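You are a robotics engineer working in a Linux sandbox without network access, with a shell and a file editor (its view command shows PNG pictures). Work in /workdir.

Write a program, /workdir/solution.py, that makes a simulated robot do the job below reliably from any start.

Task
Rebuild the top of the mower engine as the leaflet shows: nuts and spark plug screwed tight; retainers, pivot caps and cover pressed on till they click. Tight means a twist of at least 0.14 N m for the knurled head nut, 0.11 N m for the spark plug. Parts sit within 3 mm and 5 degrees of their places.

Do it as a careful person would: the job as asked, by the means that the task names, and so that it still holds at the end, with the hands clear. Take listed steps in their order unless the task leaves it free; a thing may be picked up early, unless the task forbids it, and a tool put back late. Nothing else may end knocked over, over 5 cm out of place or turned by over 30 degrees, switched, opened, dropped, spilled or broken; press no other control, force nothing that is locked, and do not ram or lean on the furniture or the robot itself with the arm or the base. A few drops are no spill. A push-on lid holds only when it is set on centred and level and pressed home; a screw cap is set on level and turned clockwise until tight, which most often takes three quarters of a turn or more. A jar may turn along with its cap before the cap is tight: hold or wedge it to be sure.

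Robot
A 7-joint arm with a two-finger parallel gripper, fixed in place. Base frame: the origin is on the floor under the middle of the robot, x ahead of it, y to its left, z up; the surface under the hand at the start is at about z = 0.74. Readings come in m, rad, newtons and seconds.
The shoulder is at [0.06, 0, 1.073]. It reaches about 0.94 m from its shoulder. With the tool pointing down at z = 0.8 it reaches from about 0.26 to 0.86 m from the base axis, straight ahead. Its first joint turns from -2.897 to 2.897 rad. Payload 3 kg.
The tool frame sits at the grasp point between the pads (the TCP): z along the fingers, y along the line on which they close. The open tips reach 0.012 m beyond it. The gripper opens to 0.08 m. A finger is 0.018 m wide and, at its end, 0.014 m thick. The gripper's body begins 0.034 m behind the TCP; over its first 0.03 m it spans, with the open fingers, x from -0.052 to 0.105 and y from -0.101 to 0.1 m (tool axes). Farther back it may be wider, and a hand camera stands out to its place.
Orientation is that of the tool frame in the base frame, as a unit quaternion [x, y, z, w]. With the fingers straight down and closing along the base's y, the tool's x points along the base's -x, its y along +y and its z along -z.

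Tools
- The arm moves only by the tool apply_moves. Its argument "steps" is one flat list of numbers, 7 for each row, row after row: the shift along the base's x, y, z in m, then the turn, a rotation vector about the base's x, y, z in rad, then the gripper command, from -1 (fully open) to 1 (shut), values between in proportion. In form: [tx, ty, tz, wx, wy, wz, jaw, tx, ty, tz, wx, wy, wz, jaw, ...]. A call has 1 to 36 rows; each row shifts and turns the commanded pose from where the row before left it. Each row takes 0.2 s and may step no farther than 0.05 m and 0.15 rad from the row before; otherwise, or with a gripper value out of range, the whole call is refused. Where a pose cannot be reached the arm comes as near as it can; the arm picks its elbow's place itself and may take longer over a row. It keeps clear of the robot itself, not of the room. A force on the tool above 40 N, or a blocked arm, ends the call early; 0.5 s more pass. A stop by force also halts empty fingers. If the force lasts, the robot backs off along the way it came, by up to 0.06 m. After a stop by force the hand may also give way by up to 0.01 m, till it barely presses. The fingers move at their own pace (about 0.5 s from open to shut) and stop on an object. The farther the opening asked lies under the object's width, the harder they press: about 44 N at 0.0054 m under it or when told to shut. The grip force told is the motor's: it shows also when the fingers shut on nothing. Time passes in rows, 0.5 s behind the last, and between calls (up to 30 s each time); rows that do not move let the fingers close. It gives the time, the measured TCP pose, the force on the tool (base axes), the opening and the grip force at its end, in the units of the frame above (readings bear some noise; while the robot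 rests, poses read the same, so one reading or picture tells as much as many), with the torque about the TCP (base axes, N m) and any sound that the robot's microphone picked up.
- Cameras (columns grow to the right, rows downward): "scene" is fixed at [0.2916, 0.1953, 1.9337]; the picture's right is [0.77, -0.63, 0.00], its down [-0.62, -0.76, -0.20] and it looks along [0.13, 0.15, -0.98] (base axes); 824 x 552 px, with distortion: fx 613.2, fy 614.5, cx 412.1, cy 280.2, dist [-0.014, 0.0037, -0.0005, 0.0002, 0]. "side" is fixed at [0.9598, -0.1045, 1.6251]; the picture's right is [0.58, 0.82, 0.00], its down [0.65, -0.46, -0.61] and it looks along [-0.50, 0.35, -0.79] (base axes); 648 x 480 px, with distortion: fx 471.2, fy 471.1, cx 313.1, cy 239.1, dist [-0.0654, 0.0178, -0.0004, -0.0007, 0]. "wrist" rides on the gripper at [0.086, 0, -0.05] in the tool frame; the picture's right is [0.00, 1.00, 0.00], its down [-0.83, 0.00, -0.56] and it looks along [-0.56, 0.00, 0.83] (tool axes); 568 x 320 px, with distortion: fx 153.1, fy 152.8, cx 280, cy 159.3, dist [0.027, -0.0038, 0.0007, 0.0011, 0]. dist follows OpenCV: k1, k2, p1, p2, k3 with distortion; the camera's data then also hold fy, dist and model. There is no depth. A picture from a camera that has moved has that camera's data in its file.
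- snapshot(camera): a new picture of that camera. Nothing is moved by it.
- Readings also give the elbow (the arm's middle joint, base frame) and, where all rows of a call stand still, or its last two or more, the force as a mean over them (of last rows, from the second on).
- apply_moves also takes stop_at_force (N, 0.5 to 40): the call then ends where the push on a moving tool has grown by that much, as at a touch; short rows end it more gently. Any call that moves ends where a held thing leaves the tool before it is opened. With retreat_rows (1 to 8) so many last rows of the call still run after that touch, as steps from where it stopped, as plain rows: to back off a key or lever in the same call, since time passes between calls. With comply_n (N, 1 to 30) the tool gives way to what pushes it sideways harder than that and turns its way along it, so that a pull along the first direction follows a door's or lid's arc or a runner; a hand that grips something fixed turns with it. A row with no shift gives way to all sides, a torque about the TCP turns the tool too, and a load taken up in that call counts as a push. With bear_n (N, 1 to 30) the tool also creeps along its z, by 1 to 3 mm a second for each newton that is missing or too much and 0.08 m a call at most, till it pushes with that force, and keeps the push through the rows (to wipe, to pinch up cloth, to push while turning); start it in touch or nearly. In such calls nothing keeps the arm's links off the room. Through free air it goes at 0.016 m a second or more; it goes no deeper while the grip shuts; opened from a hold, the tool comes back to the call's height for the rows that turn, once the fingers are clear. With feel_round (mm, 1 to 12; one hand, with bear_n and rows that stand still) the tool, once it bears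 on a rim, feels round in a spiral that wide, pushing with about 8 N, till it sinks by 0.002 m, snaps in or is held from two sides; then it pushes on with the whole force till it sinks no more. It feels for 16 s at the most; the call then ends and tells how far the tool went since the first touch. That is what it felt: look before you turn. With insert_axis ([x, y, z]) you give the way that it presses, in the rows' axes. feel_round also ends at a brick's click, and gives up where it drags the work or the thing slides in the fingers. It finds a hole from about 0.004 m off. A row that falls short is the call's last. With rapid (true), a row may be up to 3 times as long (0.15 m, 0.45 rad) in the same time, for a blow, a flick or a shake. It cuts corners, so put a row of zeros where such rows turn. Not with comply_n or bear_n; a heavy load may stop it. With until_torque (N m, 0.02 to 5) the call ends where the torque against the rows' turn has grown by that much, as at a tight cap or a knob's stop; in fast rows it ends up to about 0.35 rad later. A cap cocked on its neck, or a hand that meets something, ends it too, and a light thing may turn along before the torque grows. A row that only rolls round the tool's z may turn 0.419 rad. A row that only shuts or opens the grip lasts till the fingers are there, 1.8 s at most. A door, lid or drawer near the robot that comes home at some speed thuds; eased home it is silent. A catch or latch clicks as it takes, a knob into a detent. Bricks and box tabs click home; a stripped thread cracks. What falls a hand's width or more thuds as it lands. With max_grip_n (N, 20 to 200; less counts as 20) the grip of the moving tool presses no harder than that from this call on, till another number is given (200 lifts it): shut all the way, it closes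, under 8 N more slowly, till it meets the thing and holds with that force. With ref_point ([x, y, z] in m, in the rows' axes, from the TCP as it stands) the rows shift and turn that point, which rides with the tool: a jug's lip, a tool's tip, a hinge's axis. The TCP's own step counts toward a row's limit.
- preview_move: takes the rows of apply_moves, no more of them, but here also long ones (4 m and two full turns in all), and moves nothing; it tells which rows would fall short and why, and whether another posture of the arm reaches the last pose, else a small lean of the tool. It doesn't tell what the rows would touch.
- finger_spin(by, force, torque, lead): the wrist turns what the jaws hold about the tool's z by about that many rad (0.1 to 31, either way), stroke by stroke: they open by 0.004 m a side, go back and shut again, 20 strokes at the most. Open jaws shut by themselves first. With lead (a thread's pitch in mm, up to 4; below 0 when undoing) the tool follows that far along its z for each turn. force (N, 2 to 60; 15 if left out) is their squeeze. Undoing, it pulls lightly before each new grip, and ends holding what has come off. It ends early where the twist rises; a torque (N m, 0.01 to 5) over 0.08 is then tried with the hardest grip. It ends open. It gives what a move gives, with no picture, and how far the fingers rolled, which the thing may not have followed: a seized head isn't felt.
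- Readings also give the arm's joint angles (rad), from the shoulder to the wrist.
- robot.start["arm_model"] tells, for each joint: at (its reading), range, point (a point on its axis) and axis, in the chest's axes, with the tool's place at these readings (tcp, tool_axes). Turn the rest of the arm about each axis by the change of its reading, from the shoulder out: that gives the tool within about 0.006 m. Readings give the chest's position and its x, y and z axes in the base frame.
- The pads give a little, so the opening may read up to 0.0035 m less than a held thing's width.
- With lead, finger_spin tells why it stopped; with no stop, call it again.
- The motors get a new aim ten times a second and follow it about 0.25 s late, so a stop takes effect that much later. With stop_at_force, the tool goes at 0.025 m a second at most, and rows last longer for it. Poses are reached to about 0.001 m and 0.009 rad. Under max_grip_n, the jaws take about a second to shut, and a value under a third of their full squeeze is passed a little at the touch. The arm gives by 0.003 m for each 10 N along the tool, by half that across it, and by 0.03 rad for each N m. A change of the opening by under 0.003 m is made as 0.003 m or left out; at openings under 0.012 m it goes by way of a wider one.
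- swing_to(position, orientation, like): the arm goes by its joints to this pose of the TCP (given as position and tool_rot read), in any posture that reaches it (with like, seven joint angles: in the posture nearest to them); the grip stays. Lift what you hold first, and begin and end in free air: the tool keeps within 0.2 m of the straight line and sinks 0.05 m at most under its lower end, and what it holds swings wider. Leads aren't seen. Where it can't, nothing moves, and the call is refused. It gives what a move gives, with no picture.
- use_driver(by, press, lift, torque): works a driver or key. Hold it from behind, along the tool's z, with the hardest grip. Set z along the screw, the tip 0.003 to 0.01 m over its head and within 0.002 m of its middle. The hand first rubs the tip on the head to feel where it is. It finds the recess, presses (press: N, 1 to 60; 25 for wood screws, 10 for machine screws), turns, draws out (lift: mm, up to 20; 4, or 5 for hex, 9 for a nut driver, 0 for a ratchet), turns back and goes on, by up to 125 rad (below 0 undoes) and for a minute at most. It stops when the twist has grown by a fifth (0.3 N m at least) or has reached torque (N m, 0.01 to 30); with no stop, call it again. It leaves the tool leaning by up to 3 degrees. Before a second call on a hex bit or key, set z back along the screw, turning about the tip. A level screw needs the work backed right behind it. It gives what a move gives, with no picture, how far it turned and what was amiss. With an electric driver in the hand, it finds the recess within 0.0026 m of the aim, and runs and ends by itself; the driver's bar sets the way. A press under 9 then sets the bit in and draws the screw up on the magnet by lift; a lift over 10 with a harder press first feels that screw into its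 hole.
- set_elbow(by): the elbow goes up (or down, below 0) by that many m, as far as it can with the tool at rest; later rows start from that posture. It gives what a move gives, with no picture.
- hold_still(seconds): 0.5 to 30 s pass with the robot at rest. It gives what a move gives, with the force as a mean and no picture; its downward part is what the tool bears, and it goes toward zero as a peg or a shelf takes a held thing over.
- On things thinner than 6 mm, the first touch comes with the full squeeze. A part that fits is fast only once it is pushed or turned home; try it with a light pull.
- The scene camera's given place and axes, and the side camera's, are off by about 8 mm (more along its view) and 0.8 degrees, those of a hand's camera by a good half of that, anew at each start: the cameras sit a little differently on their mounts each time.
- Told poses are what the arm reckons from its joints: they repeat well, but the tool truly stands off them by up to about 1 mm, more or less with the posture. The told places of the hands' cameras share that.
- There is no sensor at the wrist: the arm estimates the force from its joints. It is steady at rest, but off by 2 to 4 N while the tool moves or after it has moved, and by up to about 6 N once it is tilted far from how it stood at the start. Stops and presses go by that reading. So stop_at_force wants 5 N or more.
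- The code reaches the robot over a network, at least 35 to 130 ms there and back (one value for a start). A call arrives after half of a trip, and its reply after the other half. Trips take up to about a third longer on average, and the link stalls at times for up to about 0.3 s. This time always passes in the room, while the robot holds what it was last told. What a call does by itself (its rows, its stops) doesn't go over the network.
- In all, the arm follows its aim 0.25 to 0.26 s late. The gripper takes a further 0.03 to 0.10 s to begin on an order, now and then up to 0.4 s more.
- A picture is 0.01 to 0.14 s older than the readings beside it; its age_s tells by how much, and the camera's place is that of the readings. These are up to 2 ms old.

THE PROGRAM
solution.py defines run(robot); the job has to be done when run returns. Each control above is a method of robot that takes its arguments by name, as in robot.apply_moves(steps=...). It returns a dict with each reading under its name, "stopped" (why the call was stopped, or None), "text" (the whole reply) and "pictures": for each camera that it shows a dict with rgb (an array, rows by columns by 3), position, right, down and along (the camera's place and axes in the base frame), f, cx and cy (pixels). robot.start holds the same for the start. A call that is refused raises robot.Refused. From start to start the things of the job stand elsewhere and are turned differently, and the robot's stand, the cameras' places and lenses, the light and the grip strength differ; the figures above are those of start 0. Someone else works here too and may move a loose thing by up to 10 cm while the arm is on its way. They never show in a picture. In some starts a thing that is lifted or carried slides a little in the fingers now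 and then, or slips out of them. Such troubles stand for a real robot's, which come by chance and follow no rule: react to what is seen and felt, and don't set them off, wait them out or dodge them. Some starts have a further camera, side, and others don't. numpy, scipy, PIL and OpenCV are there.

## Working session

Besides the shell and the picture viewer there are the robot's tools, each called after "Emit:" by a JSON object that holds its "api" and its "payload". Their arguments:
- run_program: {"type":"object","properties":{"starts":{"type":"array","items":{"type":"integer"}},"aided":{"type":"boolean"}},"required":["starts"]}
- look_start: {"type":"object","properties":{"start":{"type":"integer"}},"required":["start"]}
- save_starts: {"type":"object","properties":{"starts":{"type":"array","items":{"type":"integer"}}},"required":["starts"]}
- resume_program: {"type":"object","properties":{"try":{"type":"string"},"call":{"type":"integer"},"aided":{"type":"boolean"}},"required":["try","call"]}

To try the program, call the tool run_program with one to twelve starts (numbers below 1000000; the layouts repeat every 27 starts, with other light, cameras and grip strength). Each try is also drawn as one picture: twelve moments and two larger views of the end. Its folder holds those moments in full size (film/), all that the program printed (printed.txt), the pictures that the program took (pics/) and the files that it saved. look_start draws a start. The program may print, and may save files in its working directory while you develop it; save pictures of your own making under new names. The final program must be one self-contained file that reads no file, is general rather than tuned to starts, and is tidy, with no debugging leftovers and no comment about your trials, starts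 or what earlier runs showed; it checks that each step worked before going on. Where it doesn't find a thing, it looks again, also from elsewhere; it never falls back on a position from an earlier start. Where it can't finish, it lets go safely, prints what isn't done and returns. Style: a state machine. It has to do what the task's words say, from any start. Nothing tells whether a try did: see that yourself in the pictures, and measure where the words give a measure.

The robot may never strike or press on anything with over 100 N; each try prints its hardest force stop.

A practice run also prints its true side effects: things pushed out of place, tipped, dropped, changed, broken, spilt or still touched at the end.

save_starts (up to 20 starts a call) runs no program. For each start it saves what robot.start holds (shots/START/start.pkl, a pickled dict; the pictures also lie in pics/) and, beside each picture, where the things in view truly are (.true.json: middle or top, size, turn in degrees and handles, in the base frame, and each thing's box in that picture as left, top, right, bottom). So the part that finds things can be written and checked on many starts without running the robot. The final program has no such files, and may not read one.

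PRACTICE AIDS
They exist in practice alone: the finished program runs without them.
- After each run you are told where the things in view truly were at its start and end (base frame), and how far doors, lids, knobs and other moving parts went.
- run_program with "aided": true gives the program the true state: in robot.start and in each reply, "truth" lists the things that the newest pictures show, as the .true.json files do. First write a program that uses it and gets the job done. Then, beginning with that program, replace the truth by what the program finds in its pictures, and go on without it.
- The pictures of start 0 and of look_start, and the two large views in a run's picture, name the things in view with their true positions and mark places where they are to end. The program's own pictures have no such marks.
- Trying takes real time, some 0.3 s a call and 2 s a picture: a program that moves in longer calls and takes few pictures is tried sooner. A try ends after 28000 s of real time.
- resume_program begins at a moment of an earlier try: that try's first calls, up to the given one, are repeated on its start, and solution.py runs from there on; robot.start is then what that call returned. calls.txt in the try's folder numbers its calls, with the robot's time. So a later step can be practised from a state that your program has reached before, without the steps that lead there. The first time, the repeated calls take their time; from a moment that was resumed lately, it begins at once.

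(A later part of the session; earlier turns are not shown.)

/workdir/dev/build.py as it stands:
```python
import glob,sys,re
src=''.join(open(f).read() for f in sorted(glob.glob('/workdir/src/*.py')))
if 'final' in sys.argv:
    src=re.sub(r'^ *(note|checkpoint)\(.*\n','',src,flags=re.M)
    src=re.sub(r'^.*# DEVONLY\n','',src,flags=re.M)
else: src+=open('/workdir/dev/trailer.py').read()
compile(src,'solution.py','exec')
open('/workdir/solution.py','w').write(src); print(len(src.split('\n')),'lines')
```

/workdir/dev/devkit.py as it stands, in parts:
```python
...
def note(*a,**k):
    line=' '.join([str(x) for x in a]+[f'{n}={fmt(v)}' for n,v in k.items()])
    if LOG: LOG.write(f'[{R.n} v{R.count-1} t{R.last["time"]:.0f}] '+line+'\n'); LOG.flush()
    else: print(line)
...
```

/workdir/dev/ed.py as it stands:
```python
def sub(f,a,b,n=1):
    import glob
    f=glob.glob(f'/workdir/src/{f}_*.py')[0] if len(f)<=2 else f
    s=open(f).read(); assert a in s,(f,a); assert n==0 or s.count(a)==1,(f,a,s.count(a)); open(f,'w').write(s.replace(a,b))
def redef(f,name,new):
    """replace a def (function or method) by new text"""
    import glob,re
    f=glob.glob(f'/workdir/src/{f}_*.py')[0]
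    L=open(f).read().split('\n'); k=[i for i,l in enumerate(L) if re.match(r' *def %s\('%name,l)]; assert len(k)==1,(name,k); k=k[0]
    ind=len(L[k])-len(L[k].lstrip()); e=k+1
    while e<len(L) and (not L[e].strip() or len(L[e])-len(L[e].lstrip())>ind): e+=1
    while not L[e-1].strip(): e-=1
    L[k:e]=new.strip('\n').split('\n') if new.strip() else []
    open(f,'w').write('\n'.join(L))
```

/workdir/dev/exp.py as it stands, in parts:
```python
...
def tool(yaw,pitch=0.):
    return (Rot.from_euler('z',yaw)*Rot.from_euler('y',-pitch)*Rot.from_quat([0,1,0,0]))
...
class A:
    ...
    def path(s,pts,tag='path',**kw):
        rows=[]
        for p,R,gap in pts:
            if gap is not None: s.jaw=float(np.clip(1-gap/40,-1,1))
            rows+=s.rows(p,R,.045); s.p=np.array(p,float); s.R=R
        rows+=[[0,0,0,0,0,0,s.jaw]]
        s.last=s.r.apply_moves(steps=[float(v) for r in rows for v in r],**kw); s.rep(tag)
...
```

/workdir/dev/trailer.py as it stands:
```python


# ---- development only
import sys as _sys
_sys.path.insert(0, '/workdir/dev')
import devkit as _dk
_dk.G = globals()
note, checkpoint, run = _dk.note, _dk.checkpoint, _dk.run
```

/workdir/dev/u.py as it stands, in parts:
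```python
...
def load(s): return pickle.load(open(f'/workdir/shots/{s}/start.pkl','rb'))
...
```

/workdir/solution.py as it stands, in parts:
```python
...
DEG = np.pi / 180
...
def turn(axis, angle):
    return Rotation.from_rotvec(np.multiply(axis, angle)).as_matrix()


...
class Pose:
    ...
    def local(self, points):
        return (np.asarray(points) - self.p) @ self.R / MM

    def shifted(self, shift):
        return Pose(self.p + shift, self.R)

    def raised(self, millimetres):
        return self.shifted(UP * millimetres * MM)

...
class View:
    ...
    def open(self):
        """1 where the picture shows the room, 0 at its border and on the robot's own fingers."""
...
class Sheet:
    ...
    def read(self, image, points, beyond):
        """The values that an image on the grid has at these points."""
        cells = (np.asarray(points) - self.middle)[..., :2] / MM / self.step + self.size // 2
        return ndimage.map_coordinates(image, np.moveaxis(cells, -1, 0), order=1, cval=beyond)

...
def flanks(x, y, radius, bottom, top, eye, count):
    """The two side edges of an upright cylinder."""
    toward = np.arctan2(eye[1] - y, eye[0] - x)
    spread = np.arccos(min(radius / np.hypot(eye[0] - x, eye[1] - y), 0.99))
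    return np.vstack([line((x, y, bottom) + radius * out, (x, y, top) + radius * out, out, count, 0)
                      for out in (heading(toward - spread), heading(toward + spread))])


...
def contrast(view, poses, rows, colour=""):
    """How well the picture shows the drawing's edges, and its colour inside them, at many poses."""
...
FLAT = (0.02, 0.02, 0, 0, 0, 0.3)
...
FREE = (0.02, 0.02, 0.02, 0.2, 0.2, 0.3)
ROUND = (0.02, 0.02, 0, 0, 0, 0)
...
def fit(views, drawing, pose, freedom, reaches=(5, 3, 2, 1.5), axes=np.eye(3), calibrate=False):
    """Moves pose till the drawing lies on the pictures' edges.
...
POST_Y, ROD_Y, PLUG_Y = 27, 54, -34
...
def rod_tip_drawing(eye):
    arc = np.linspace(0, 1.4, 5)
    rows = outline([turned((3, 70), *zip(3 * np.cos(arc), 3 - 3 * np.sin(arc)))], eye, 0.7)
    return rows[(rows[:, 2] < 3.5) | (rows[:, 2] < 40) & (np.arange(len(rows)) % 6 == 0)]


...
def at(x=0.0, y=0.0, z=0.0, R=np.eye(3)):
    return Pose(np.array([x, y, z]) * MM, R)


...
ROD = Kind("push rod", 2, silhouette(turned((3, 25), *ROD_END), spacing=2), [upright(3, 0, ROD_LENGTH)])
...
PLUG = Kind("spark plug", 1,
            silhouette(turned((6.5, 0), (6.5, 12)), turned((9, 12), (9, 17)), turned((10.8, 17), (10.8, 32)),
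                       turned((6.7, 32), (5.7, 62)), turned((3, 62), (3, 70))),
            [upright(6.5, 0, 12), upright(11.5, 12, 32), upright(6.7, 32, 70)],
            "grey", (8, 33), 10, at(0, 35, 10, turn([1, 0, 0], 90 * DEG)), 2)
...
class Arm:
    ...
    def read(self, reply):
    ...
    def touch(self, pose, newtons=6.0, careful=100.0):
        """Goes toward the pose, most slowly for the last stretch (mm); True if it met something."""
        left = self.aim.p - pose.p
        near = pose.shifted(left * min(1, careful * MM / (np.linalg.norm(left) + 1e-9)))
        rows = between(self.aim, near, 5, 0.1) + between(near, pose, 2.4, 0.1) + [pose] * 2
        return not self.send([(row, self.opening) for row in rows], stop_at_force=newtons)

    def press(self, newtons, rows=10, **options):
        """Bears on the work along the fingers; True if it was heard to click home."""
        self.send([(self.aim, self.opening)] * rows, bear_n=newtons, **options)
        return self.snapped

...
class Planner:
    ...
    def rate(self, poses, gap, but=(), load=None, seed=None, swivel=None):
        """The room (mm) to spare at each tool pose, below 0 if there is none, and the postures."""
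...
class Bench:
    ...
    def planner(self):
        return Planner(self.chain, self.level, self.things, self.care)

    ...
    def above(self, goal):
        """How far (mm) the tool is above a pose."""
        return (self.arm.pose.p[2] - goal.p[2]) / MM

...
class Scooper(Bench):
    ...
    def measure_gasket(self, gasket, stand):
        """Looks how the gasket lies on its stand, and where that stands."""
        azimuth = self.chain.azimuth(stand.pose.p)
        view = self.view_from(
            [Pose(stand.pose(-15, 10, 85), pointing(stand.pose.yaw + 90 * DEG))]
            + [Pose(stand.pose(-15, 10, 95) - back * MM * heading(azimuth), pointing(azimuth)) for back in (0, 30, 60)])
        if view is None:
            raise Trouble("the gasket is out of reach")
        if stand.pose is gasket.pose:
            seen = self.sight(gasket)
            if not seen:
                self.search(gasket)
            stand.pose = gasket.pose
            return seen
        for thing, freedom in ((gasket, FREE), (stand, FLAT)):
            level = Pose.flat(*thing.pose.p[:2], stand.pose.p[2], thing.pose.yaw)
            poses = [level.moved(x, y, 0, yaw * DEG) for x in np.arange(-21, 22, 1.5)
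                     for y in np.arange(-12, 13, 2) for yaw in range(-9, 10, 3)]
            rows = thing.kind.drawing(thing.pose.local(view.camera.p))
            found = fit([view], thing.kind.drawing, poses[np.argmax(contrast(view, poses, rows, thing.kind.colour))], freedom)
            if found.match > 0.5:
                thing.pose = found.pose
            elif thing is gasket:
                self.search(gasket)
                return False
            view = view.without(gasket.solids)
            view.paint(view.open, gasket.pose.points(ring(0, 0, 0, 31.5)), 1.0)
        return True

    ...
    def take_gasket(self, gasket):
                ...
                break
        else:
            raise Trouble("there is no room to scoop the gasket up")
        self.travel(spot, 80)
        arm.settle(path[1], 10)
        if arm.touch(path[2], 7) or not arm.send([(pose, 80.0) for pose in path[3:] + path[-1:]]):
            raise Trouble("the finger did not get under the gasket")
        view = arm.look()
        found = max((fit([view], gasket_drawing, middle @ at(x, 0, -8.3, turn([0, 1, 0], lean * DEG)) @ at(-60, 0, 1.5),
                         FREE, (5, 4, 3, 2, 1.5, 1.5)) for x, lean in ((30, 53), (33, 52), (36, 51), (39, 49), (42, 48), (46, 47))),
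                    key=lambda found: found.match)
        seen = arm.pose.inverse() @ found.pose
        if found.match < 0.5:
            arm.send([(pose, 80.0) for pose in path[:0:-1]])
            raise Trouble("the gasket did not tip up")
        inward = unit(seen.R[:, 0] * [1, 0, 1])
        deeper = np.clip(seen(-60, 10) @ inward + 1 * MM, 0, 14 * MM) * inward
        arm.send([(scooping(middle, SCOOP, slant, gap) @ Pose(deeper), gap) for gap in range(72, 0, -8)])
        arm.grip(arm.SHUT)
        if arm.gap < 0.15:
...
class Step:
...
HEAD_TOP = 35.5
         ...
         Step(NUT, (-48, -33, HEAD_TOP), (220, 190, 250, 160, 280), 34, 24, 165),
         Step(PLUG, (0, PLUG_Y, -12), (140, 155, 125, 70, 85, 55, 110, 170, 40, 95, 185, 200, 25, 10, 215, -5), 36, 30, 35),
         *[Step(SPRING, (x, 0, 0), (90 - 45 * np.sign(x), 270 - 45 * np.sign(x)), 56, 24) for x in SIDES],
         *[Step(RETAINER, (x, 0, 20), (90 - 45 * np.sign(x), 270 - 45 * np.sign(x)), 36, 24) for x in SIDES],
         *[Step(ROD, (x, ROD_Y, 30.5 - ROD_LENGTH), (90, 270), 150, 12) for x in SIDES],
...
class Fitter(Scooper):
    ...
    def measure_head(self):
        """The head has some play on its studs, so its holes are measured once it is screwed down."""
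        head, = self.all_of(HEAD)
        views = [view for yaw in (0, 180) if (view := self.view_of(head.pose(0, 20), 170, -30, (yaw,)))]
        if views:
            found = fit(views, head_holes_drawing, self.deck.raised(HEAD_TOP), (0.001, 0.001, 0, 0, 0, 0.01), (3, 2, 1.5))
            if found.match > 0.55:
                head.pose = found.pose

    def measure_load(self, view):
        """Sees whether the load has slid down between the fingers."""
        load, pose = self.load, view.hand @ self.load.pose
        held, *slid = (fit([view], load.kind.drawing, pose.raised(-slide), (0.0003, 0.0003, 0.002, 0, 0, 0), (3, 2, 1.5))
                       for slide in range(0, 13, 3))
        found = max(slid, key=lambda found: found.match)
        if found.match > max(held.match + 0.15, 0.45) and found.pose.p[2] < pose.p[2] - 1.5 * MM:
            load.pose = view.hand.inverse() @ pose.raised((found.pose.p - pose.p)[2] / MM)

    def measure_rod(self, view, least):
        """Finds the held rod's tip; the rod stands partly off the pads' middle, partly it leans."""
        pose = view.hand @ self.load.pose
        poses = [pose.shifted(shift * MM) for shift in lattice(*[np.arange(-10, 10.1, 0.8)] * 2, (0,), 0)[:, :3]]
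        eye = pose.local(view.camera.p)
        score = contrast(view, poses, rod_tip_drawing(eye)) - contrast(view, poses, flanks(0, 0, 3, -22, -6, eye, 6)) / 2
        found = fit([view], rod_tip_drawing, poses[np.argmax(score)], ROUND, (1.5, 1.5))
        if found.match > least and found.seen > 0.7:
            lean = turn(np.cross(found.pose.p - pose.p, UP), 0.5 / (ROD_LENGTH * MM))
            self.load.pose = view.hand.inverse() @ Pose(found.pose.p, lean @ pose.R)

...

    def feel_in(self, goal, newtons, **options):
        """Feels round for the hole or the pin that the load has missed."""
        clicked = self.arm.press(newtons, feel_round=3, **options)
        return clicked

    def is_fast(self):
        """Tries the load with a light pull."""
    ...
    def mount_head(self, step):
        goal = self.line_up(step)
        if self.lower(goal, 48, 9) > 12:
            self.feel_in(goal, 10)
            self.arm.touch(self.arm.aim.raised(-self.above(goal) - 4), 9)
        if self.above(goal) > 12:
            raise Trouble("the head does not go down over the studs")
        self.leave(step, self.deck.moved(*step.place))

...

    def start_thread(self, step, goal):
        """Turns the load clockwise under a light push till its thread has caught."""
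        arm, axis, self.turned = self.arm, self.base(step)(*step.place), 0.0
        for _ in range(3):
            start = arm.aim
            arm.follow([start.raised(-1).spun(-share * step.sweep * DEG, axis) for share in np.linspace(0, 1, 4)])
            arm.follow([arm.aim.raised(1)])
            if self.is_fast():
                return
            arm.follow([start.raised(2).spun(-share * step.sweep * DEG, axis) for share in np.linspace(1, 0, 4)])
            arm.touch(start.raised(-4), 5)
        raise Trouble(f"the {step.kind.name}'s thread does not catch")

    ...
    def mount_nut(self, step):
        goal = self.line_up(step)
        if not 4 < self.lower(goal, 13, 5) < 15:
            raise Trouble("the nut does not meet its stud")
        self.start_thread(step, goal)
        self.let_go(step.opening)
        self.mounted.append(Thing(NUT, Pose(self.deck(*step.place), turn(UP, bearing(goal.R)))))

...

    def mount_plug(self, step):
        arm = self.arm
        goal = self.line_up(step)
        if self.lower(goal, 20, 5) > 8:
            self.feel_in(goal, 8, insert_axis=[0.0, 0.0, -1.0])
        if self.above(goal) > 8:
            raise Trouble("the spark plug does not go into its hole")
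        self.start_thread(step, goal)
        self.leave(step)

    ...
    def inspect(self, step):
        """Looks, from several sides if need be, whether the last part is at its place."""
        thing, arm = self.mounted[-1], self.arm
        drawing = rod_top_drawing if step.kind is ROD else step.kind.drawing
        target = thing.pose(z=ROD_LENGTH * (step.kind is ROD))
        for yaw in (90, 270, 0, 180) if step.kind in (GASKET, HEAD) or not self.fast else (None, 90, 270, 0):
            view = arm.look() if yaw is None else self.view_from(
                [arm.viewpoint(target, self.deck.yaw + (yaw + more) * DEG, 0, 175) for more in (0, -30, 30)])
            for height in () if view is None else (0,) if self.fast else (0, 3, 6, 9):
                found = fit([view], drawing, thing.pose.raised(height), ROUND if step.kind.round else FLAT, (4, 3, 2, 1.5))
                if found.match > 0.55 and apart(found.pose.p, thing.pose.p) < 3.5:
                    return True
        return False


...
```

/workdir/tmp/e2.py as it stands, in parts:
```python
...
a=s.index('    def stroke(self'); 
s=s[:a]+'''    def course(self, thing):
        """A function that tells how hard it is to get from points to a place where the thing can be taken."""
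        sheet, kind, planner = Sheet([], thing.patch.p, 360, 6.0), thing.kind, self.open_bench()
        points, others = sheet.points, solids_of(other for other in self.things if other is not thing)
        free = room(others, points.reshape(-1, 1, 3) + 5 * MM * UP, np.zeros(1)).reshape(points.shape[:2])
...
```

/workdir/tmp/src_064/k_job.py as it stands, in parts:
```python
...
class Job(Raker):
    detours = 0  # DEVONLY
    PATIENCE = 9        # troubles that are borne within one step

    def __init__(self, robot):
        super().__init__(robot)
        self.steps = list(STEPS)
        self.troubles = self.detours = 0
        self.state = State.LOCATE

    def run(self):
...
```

```bash
cd /workdir; cat src/jr_rods.py; grep -n -B8 -A3 "np.where(outside" src/c_view.py
```

```text
# ------------------------------------------------------------------------------------------------
# Push rods away from the engine: back into their holder, and as a rake
# ------------------------------------------------------------------------------------------------

STROKE = 20.0       # how far a part is pushed before it is looked at again


def cheapest_ways(toll, cell):
    """For each cell of a grid, the least sum of tolls on a way between it and the given one."""
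    sums = np.full(toll.shape, 1e6)
    sums[cell] = 0
    for _ in range(2 * len(toll)):
        straight = ndimage.minimum_filter(sums, footprint=ndimage.generate_binary_structure(2, 1))
        sums = np.minimum(sums, np.minimum(straight + toll, ndimage.minimum_filter(sums, 3) + 1.41 * toll))
    return sums


def pushes(thing):
    """Yields (point on its outline, way, pose afterwards) for pushes that do not glance off a thing."""
    patch, kind = thing.patch, thing.kind
    for out in ring(0, 0, 0, 1, 24 if kind.round else 4):
        along = np.cross(UP, out)
        deep, wide = (kind.half[0], 0) if kind.round else abs(np.array([out, along])[:, :2]) @ kind.half
        for offset, slew in itertools.product((0, -0.7, 0.7) if wide > 20 else (0,), (0, -20, 20) if wide else (0,)):
            lever, way = patch.R @ (deep * out + offset * wide * along), turn(UP, slew * DEG) @ patch.R @ -out
            spin = STROKE * np.cross(lever, way)[2] / (lever @ lever + 20 ** 2)
            point = patch.p + lever * MM
            yield point, way, thing.pose.spun(spin, point).shifted(STROKE * MM * way)


class Raker(Fitter):
    """Stands rods in their holder, and uses one to push parts out from where no hand gets in."""

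    HOVER = 32.0        # of the rod's tip between the strokes

    def stowing_step(self, load):
        """A step that stands the held rod in a free slot of the holder, or None."""
        steps = [Step(ROD, (0, 0, 0), tuple(range(0, 360, 10)), 45, 16, frame=slot) for slot in self.free_slots()]
        return next((step for step in steps if self.plan_mount(step, load, 6)), None)

    def tip_up(self, thing, usable=None):
        if thing.kind is not LYING_ROD:
            return super().tip_up(thing, usable)
        return super().tip_up(thing, lambda grasp: self.stowing_step(Thing(ROD, grasp.held.inverse())))

    def put_down(self, handy):
        if self.load.kind is not ROD:
            return super().put_down(handy)
        self.view_holder()
        step = self.stowing_step(self.load)
        if step is None:
            raise Trouble("the push rod cannot be brought to its holder")
        self.peck(self.line_up(step), 19, 4, 2.5)
        self.leave(step)
        self.loose.append(self.mounted.pop())
        return self.loose[-1]

    def open_bench(self):
        """A planner that knows the rods in their holder, but none of the things that can be moved."""
        rods = [thing for thing in self.loose if thing.kind is ROD] + [Thing(ROD, slot) for slot in self.free_slots()]
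        return Planner(self.chain, self.level, self.fixed + self.mounted + rods)

    def course(self, thing):
        """A function that tells how hard it is to get from points to a place where the thing can be taken."""
        sheet, kind, planner = Sheet([], thing.patch.p, 360, 6.0), thing.kind, self.open_bench()
        points, others = sheet.points, solids_of(other for other in self.things if other is not thing)
        free = room(others, points.reshape(-1, 1, 3) + 5 * MM * UP, np.zeros(1)).reshape(points.shape[:2])
        toll = (np.interp(np.minimum(free, self.table.margin(points) - 15), [4, 12, 30], [60, 4, 1])
                + np.interp(self.chain.radius(points), [0.84, 0.92], [0, 4]))
        grasps = plain_grasps(kind, pitches=(0, -20, 18, -40))

        def handy(point):
            poses = [Pose.flat(*point, thing.patch.yaw + yaw) @ kind.rest for yaw in (0, np.pi / 2)[:len(kind.half)]]
            return all(planner.rate([pose @ grasp.tool for grasp in grasps], [grasp.opening for grasp in grasps],
                                    swivel=0.0)[0].max() > 2 for pose in poses)

        efforts = cheapest_ways(toll, (sheet.size // 2,) * 2)
        cells = [cell for cell in itertools.product(range(2, sheet.size, 5), repeat=2) if toll[cell] < 2]
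        goal = next((cell for cell in sorted(cells, key=efforts.item)[:160] if handy(points[cell])), None)
        if goal is None:
            return None
        note("course", goal=self.deck.local(points[goal]), effort=efforts[goal])
        efforts = cheapest_ways(toll, goal)
        return lambda places: sheet.read(efforts, places, efforts.max())

    def plan_stroke(self, thing, point, way, load):
        """(spot above it, the rod's tip at the start and at the end) for a push at a point, or None."""
        planner, held, outward = self.planner, load.pose.inverse(), heading(self.chain.azimuth(point))
        others = solids_of(other for other in self.things if other is not thing)
        track = np.r_[point[:2], self.level + 4.5 * MM] + np.arange(-45, 10)[:, None] * MM * way
        yaws = bearing(self.arm.pose.R) - bearing(held.R) + np.array(sorted(range(-160, 181, 20), key=abs)) * DEG
        strokes = {}
        for lean, aside in sorted(itertools.product(range(-15, 41, 5), (0, -14, 14)), key=np.linalg.norm):
            slant = turn(np.cross(outward, UP) * lean + outward * aside, DEG)
            shaft = np.outer(np.arange(0, ROD_LENGTH, 3), slant[:, 2]) * MM
            free = room(thing.solids, track[:, None] + shaft, np.array([3.0]))
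            start, end = track[np.argmax(free < 5)], track[np.argmax(free <= max(free.min(), 0))] + STROKE * MM * way
            if free[0] > 5 and room(others, np.linspace(start, end, 8)[:, None] + shaft, np.array([3.0])).min() > 2:
                strokes |= {Pose(start, slant @ turn(UP, yaw)) @ at(z=-3) @ held: (start, end) for yaw in yaws}
        if not strokes:
            return None
        spare = np.minimum(*(planner.rate([tool.shifted(share * (end - start)) for tool, (start, end) in strokes.items()],
                                          6, swivel=0.0)[0] for share in (0, 1)))
        tops = {tool.raised(self.HOVER): ends for (tool, ends), free in zip(strokes.items(), spare) if free > 2}

        def suits(top, joints):
            down, shift = top.raised(-self.HOVER), np.subtract(*tops[top][::-1])
            return planner.passes(top, joints, [down, down.shifted(shift), top.shifted(shift)], 6) is not None

        spot = tops and planner.first(list(tops), 6, load, suits)
        return (spot, *tops[spot.pose]) if spot else None

    def best_stroke(self, thing, course, load):
        """(plan, pose of the thing afterwards) for the push that takes its front end farthest, or None."""
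        kind, others = thing.kind, solids_of(other for other in self.things if other is not thing)
        ends = np.outer([1, -1], np.eye(3)[np.argmax(kind.half)]) * 0.85 * max(kind.half) * (not kind.round)

        def effort(push):
            there = Thing(kind, push[2])
            free = room(others, load_balls(there)[None, :, :3] * MM, np.zeros(1), 4.0)[0]
            return course(there.patch.points(ends)).min() - free / 2

        for point, way, after in sorted(pushes(thing), key=effort)[:8]:
            plan = self.plan_stroke(thing, point, way, load)
            if plan:
                return plan, after
        return None

    def push(self, thing, plan, after):
        """Gives the thing one stroke with the held rod, and finds it again."""
        arm, (spot, start, end) = self.arm, plan
        self.travel(spot)
        tool = arm.aim.shifted(start - (arm.aim @ self.load.pose)(z=3))
        arm.settle(tool.raised(self.HOVER))
        if arm.touch(tool, 5, 10):
            note("rake touch", above=self.above(tool))
            if self.above(tool) > 6:
                raise Trouble(f"the push rod met something beside the {thing.kind.name}")
            tool = tool.raised(self.above(tool) + 1)
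        arm.settle(tool)
        stopped = arm.touch(tool.shifted(end - start), 7)
        clear = arm.aim.shifted(4 * MM * unit(start - end))
        arm.glide(clear, clear.raised(self.HOVER), step=12)
        was = thing.patch  # DEVONLY
        thing.pose = after
        found = pinpoint([self.view_near(thing)], thing, 14, 1 if thing.kind.round else 12)
        note("pushed", stopped=stopped, lean=(arm.pose @ self.load.pose).tilt / DEG, way=unit(end - start) @ self.deck.R, match=found.match, seen=found.seen, at=self.deck.local(Thing(thing.kind, found.pose).patch.p)[:2], moved=(Thing(thing.kind, found.pose).patch.p - was.p) @ self.deck.R / MM, turned=wrap(Thing(thing.kind, found.pose).patch.yaw - was.yaw, np.pi) / DEG, want=wrap(thing.patch.yaw - was.yaw) / DEG)
        if found.match > 0.55 and found.seen > 0.5:
            thing.pose = found.pose
        else:
            self.search(thing)

    def rake(self, thing):
        """Pushes a small thing out of its corner with one of the rods; False if that cannot be done."""
        rods = [rod for rod in self.loose if rod.kind is ROD]
        course = rods and thing.kind not in (HEAD, COVER, ROD) and self.course(thing)
        choices = (plain_grasps(ROD, pitches=(pitch,)) for pitch in (-20, -30, -10, 0) if course)
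        if not any(self.pick(rod, grasps) for grasps in choices
                   if self.best_stroke(thing, course, Thing(ROD, grasps[0].held.inverse())) for rod in rods):
            return False
        self.measure_rod(self.arm.look(), 0.9)
        for _ in range(30):
            stroke = self.best_stroke(thing, course, self.load)
            if stroke is None:
                break
            self.push(thing, *stroke)
            if self.plan_pick(thing, plain_grasps(thing.kind), planner=self.open_bench()):
                break
        self.put_down(None)
        return True


27-        d = (camera or self.camera).local(points)
28-        xy = d[..., :2] / np.maximum(d[..., 2:], 1e-3)
29-        r = np.sum(xy * xy, -1, keepdims=True)
30-        outside = r > self.widest ** 2
31-        r = np.minimum(r, self.widest ** 2)
32-        k1, k2, p1, p2, k3 = self.lens
33-        bent = (xy * (1 + r * (k1 + r * (k2 + r * k3)) + 2 * xy[..., :1] * p2 + 2 * xy[..., 1:] * p1)
34-                + r * [p2, p1])
35:        return np.where(outside, xy / np.maximum(1, abs(xy).max(-1, keepdims=True) / 20), bent) * self.focal + self.centre
36-
37-    def rays(self, pixels):
38-        matrix = np.array([[self.focal[0], 0, self.centre[0]], [0, self.focal[1], self.centre[1]],
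```

```bash
cd /workdir; cat > tmp/e.py <<'E'
import sys; sys.path.insert(0,'/workdir/dev')
from ed import *
sub('c','''        return np.where(outside, xy / np.maximum(1, abs(xy).max(-1, keepdims=True) / 20), bent) * self.focal + self.centre
''','''        straight = xy / np.maximum(1, abs(xy).max(-1, keepdims=True) / 20)
        return np.where(outside, straight, bent) * self.focal + self.centre
''')
sub('ik','''            found = fit([view], thing.kind.drawing, poses[np.argmax(contrast(view, poses, rows, thing.kind.colour))], freedom)
''','''            guess = poses[np.argmax(contrast(view, poses, rows, thing.kind.colour))]
            found = fit([view], thing.kind.drawing, guess, freedom)
''')
sub('ik','''        found = max((fit([view], gasket_drawing, middle @ at(x, 0, -8.3, turn([0, 1, 0], lean * DEG)) @ at(-60, 0, 1.5),
                         FREE, (5, 4, 3, 2, 1.5, 1.5)) for x, lean in ((30, 53), (33, 52), (36, 51), (39, 49), (42, 48), (46, 47))),
                    key=lambda found: found.match)
''','''        guesses = [middle @ at(x, 0, -8.3, turn([0, 1, 0], lean * DEG)) @ at(-60, 0, 1.5)
                   for x, lean in ((30, 53), (33, 52), (36, 51), (39, 49), (42, 48), (46, 47))]
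        found = max((fit([view], gasket_drawing, guess, FREE, (5, 4, 3, 2, 1.5, 1.5)) for guess in guesses),
                    key=lambda found: found.match)
''')
sub('j','''         Step(PLUG, (0, PLUG_Y, -12), (140, 155, 125, 70, 85, 55, 110, 170, 40, 95, 185, 200, 25, 10, 215, -5), 36, 30, 35),
''','''         Step(PLUG, (0, PLUG_Y, -12), (140, 155, 125, 70, 85, 55, 110, 170, 40, 95, 185, 200, 25, 10, 215, -5),
              36, 30, 35),
''')
sub('j','''            found = fit(views, head_holes_drawing, self.deck.raised(HEAD_TOP), (0.001, 0.001, 0, 0, 0, 0.01), (3, 2, 1.5))
''','''            freedom = (0.001, 0.001, 0, 0, 0, 0.01)
            found = fit(views, head_holes_drawing, self.deck.raised(HEAD_TOP), freedom, (3, 2, 1.5))
''')
sub('j','''        load, pose = self.load, view.hand @ self.load.pose
        held, *slid = (fit([view], load.kind.drawing, pose.raised(-slide), (0.0003, 0.0003, 0.002, 0, 0, 0), (3, 2, 1.5))
''','''        load, pose, freedom = self.load, view.hand @ self.load.pose, (0.0003, 0.0003, 0.002, 0, 0, 0)
        held, *slid = (fit([view], load.kind.drawing, pose.raised(-slide), freedom, (3, 2, 1.5))
''')
sub('j','''        score = contrast(view, poses, rod_tip_drawing(eye)) - contrast(view, poses, flanks(0, 0, 3, -22, -6, eye, 6)) / 2
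''','''        beyond = flanks(0, 0, 3, -22, -6, eye, 6)
        score = contrast(view, poses, rod_tip_drawing(eye)) - contrast(view, poses, beyond) / 2
''')
sub('j','''        drawing = rod_top_drawing if step.kind is ROD else step.kind.drawing
''','''        drawing = rod_top_drawing if step.kind is ROD else step.kind.drawing
        freedom = ROUND if step.kind.round else FLAT
''')
sub('j','''thing.pose.raised(height), ROUND if step.kind.round else FLAT, (4, 3, 2, 1.5))''','''thing.pose.raised(height), freedom, (4, 3, 2, 1.5))''')
sub('jr','''        spare = np.minimum(*(planner.rate([tool.shifted(share * (end - start)) for tool, (start, end) in strokes.items()],
                                          6, swivel=0.0)[0] for share in (0, 1)))
''','''        pushed = [tool.shifted(end - start) for tool, (start, end) in strokes.items()]
        spare = np.minimum(*(planner.rate(tools, 6, swivel=0.0)[0] for tools in (list(strokes), pushed)))
''')
sub('k','''    detours = 0  # DEVONLY
''','''    """The state machine that works through the leaflet's steps."""
    detours = 0  # DEVONLY

''')
E
python tmp/e.py; python dev/build.py final;  awk 'length>120' solution.py | cut -c1-200; python - <<'E'
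import ast,re,collections
src=open('/workdir/solution.py').read(); t=ast.parse(src)
names=collections.Counter(re.findall(r'[A-Za-z_]\w*',src))
for n in ast.walk(t):
    if isinstance(n,(ast.FunctionDef,ast.ClassDef)) and names[n.name]<2 and not n.name.startswith(('on_','__')): print('unused',n.name)
    if isinstance(n,ast.Name) and isinstance(n.ctx,ast.Store) and names[n.id]<2: print('unused var',n.id,n.lineno)
    if isinstance(n,ast.FunctionDef):
        st={x.id for x in ast.walk(n) if isinstance(x,ast.Name) and isinstance(x.ctx,ast.Store)}|{a.arg for a in n.args.args}; ld={x.id for x in ast.walk(n) if isinstance(x,ast.Name) and isinstance(x.ctx,ast.Load)}
        u=st-ld-{'_','self'}
        if u: print('unused local',n.name,u)
E
```

```text
2839 lines
unused local stand_drawing {'eye'}
unused local head_drawing {'eye'}
unused local head_holes_drawing {'eye'}
unused local holder_drawing {'eye'}
unused local leaflet_drawing {'eye'}
unused local feel_in {'goal'}
unused local start_thread {'goal'}
unused local mount_plug {'arm'}
unused local push {'stopped'}
```

```bash
cd /workdir; cat > tmp/e.py <<'E'
import sys; sys.path.insert(0,'/workdir/dev')
from ed import *
sub('j','''    def feel_in(self, goal, newtons, **options):
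        """Feels round for the hole or the pin that the load has missed."""
        clicked = self.arm.press(newtons, feel_round=3, **options)
        note("feel", above=self.above(goal), off=goal.local(self.arm.pose.p), clicked=clicked)
        return clicked
''','''    def feel_in(self, newtons, **options):
        """Feels round for the hole or the pin that the load has missed; True if it clicked home."""
        note("feel")
        return self.arm.press(newtons, feel_round=3, **options)
''')
sub('j','self.feel_in(goal, ','self.feel_in(',0)
sub('j','def start_thread(self, step, goal):','def start_thread(self, step):')
sub('j','self.start_thread(step, goal)','self.start_thread(step)',0)
sub('j','''    def mount_plug(self, step):
        arm = self.arm
''','''    def mount_plug(self, step):
''')
sub('jr','''        stopped = arm.touch(tool.shifted(end - start), 7)
''','''        arm.touch(tool.shifted(end - start), 7)
''')
sub('jr','stopped=stopped, ','')
E
python tmp/e.py; python dev/build.py final; grep -n "feel_in\|start_thread" solution.py
```

```text
2837 lines
2248:    def feel_in(self, newtons, **options):
2295:            self.feel_in(10)
2310:            self.feel_in(6, insert_axis=[0.0, 0.0, -1.0])
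2321:            self.feel_in(6)
2334:            clicked |= self.feel_in(10)
2357:    def start_thread(self, step):
2416:        self.start_thread(step)
2429:            self.feel_in(8, insert_axis=[0.0, 0.0, -1.0])
2432:        self.start_thread(step)
```

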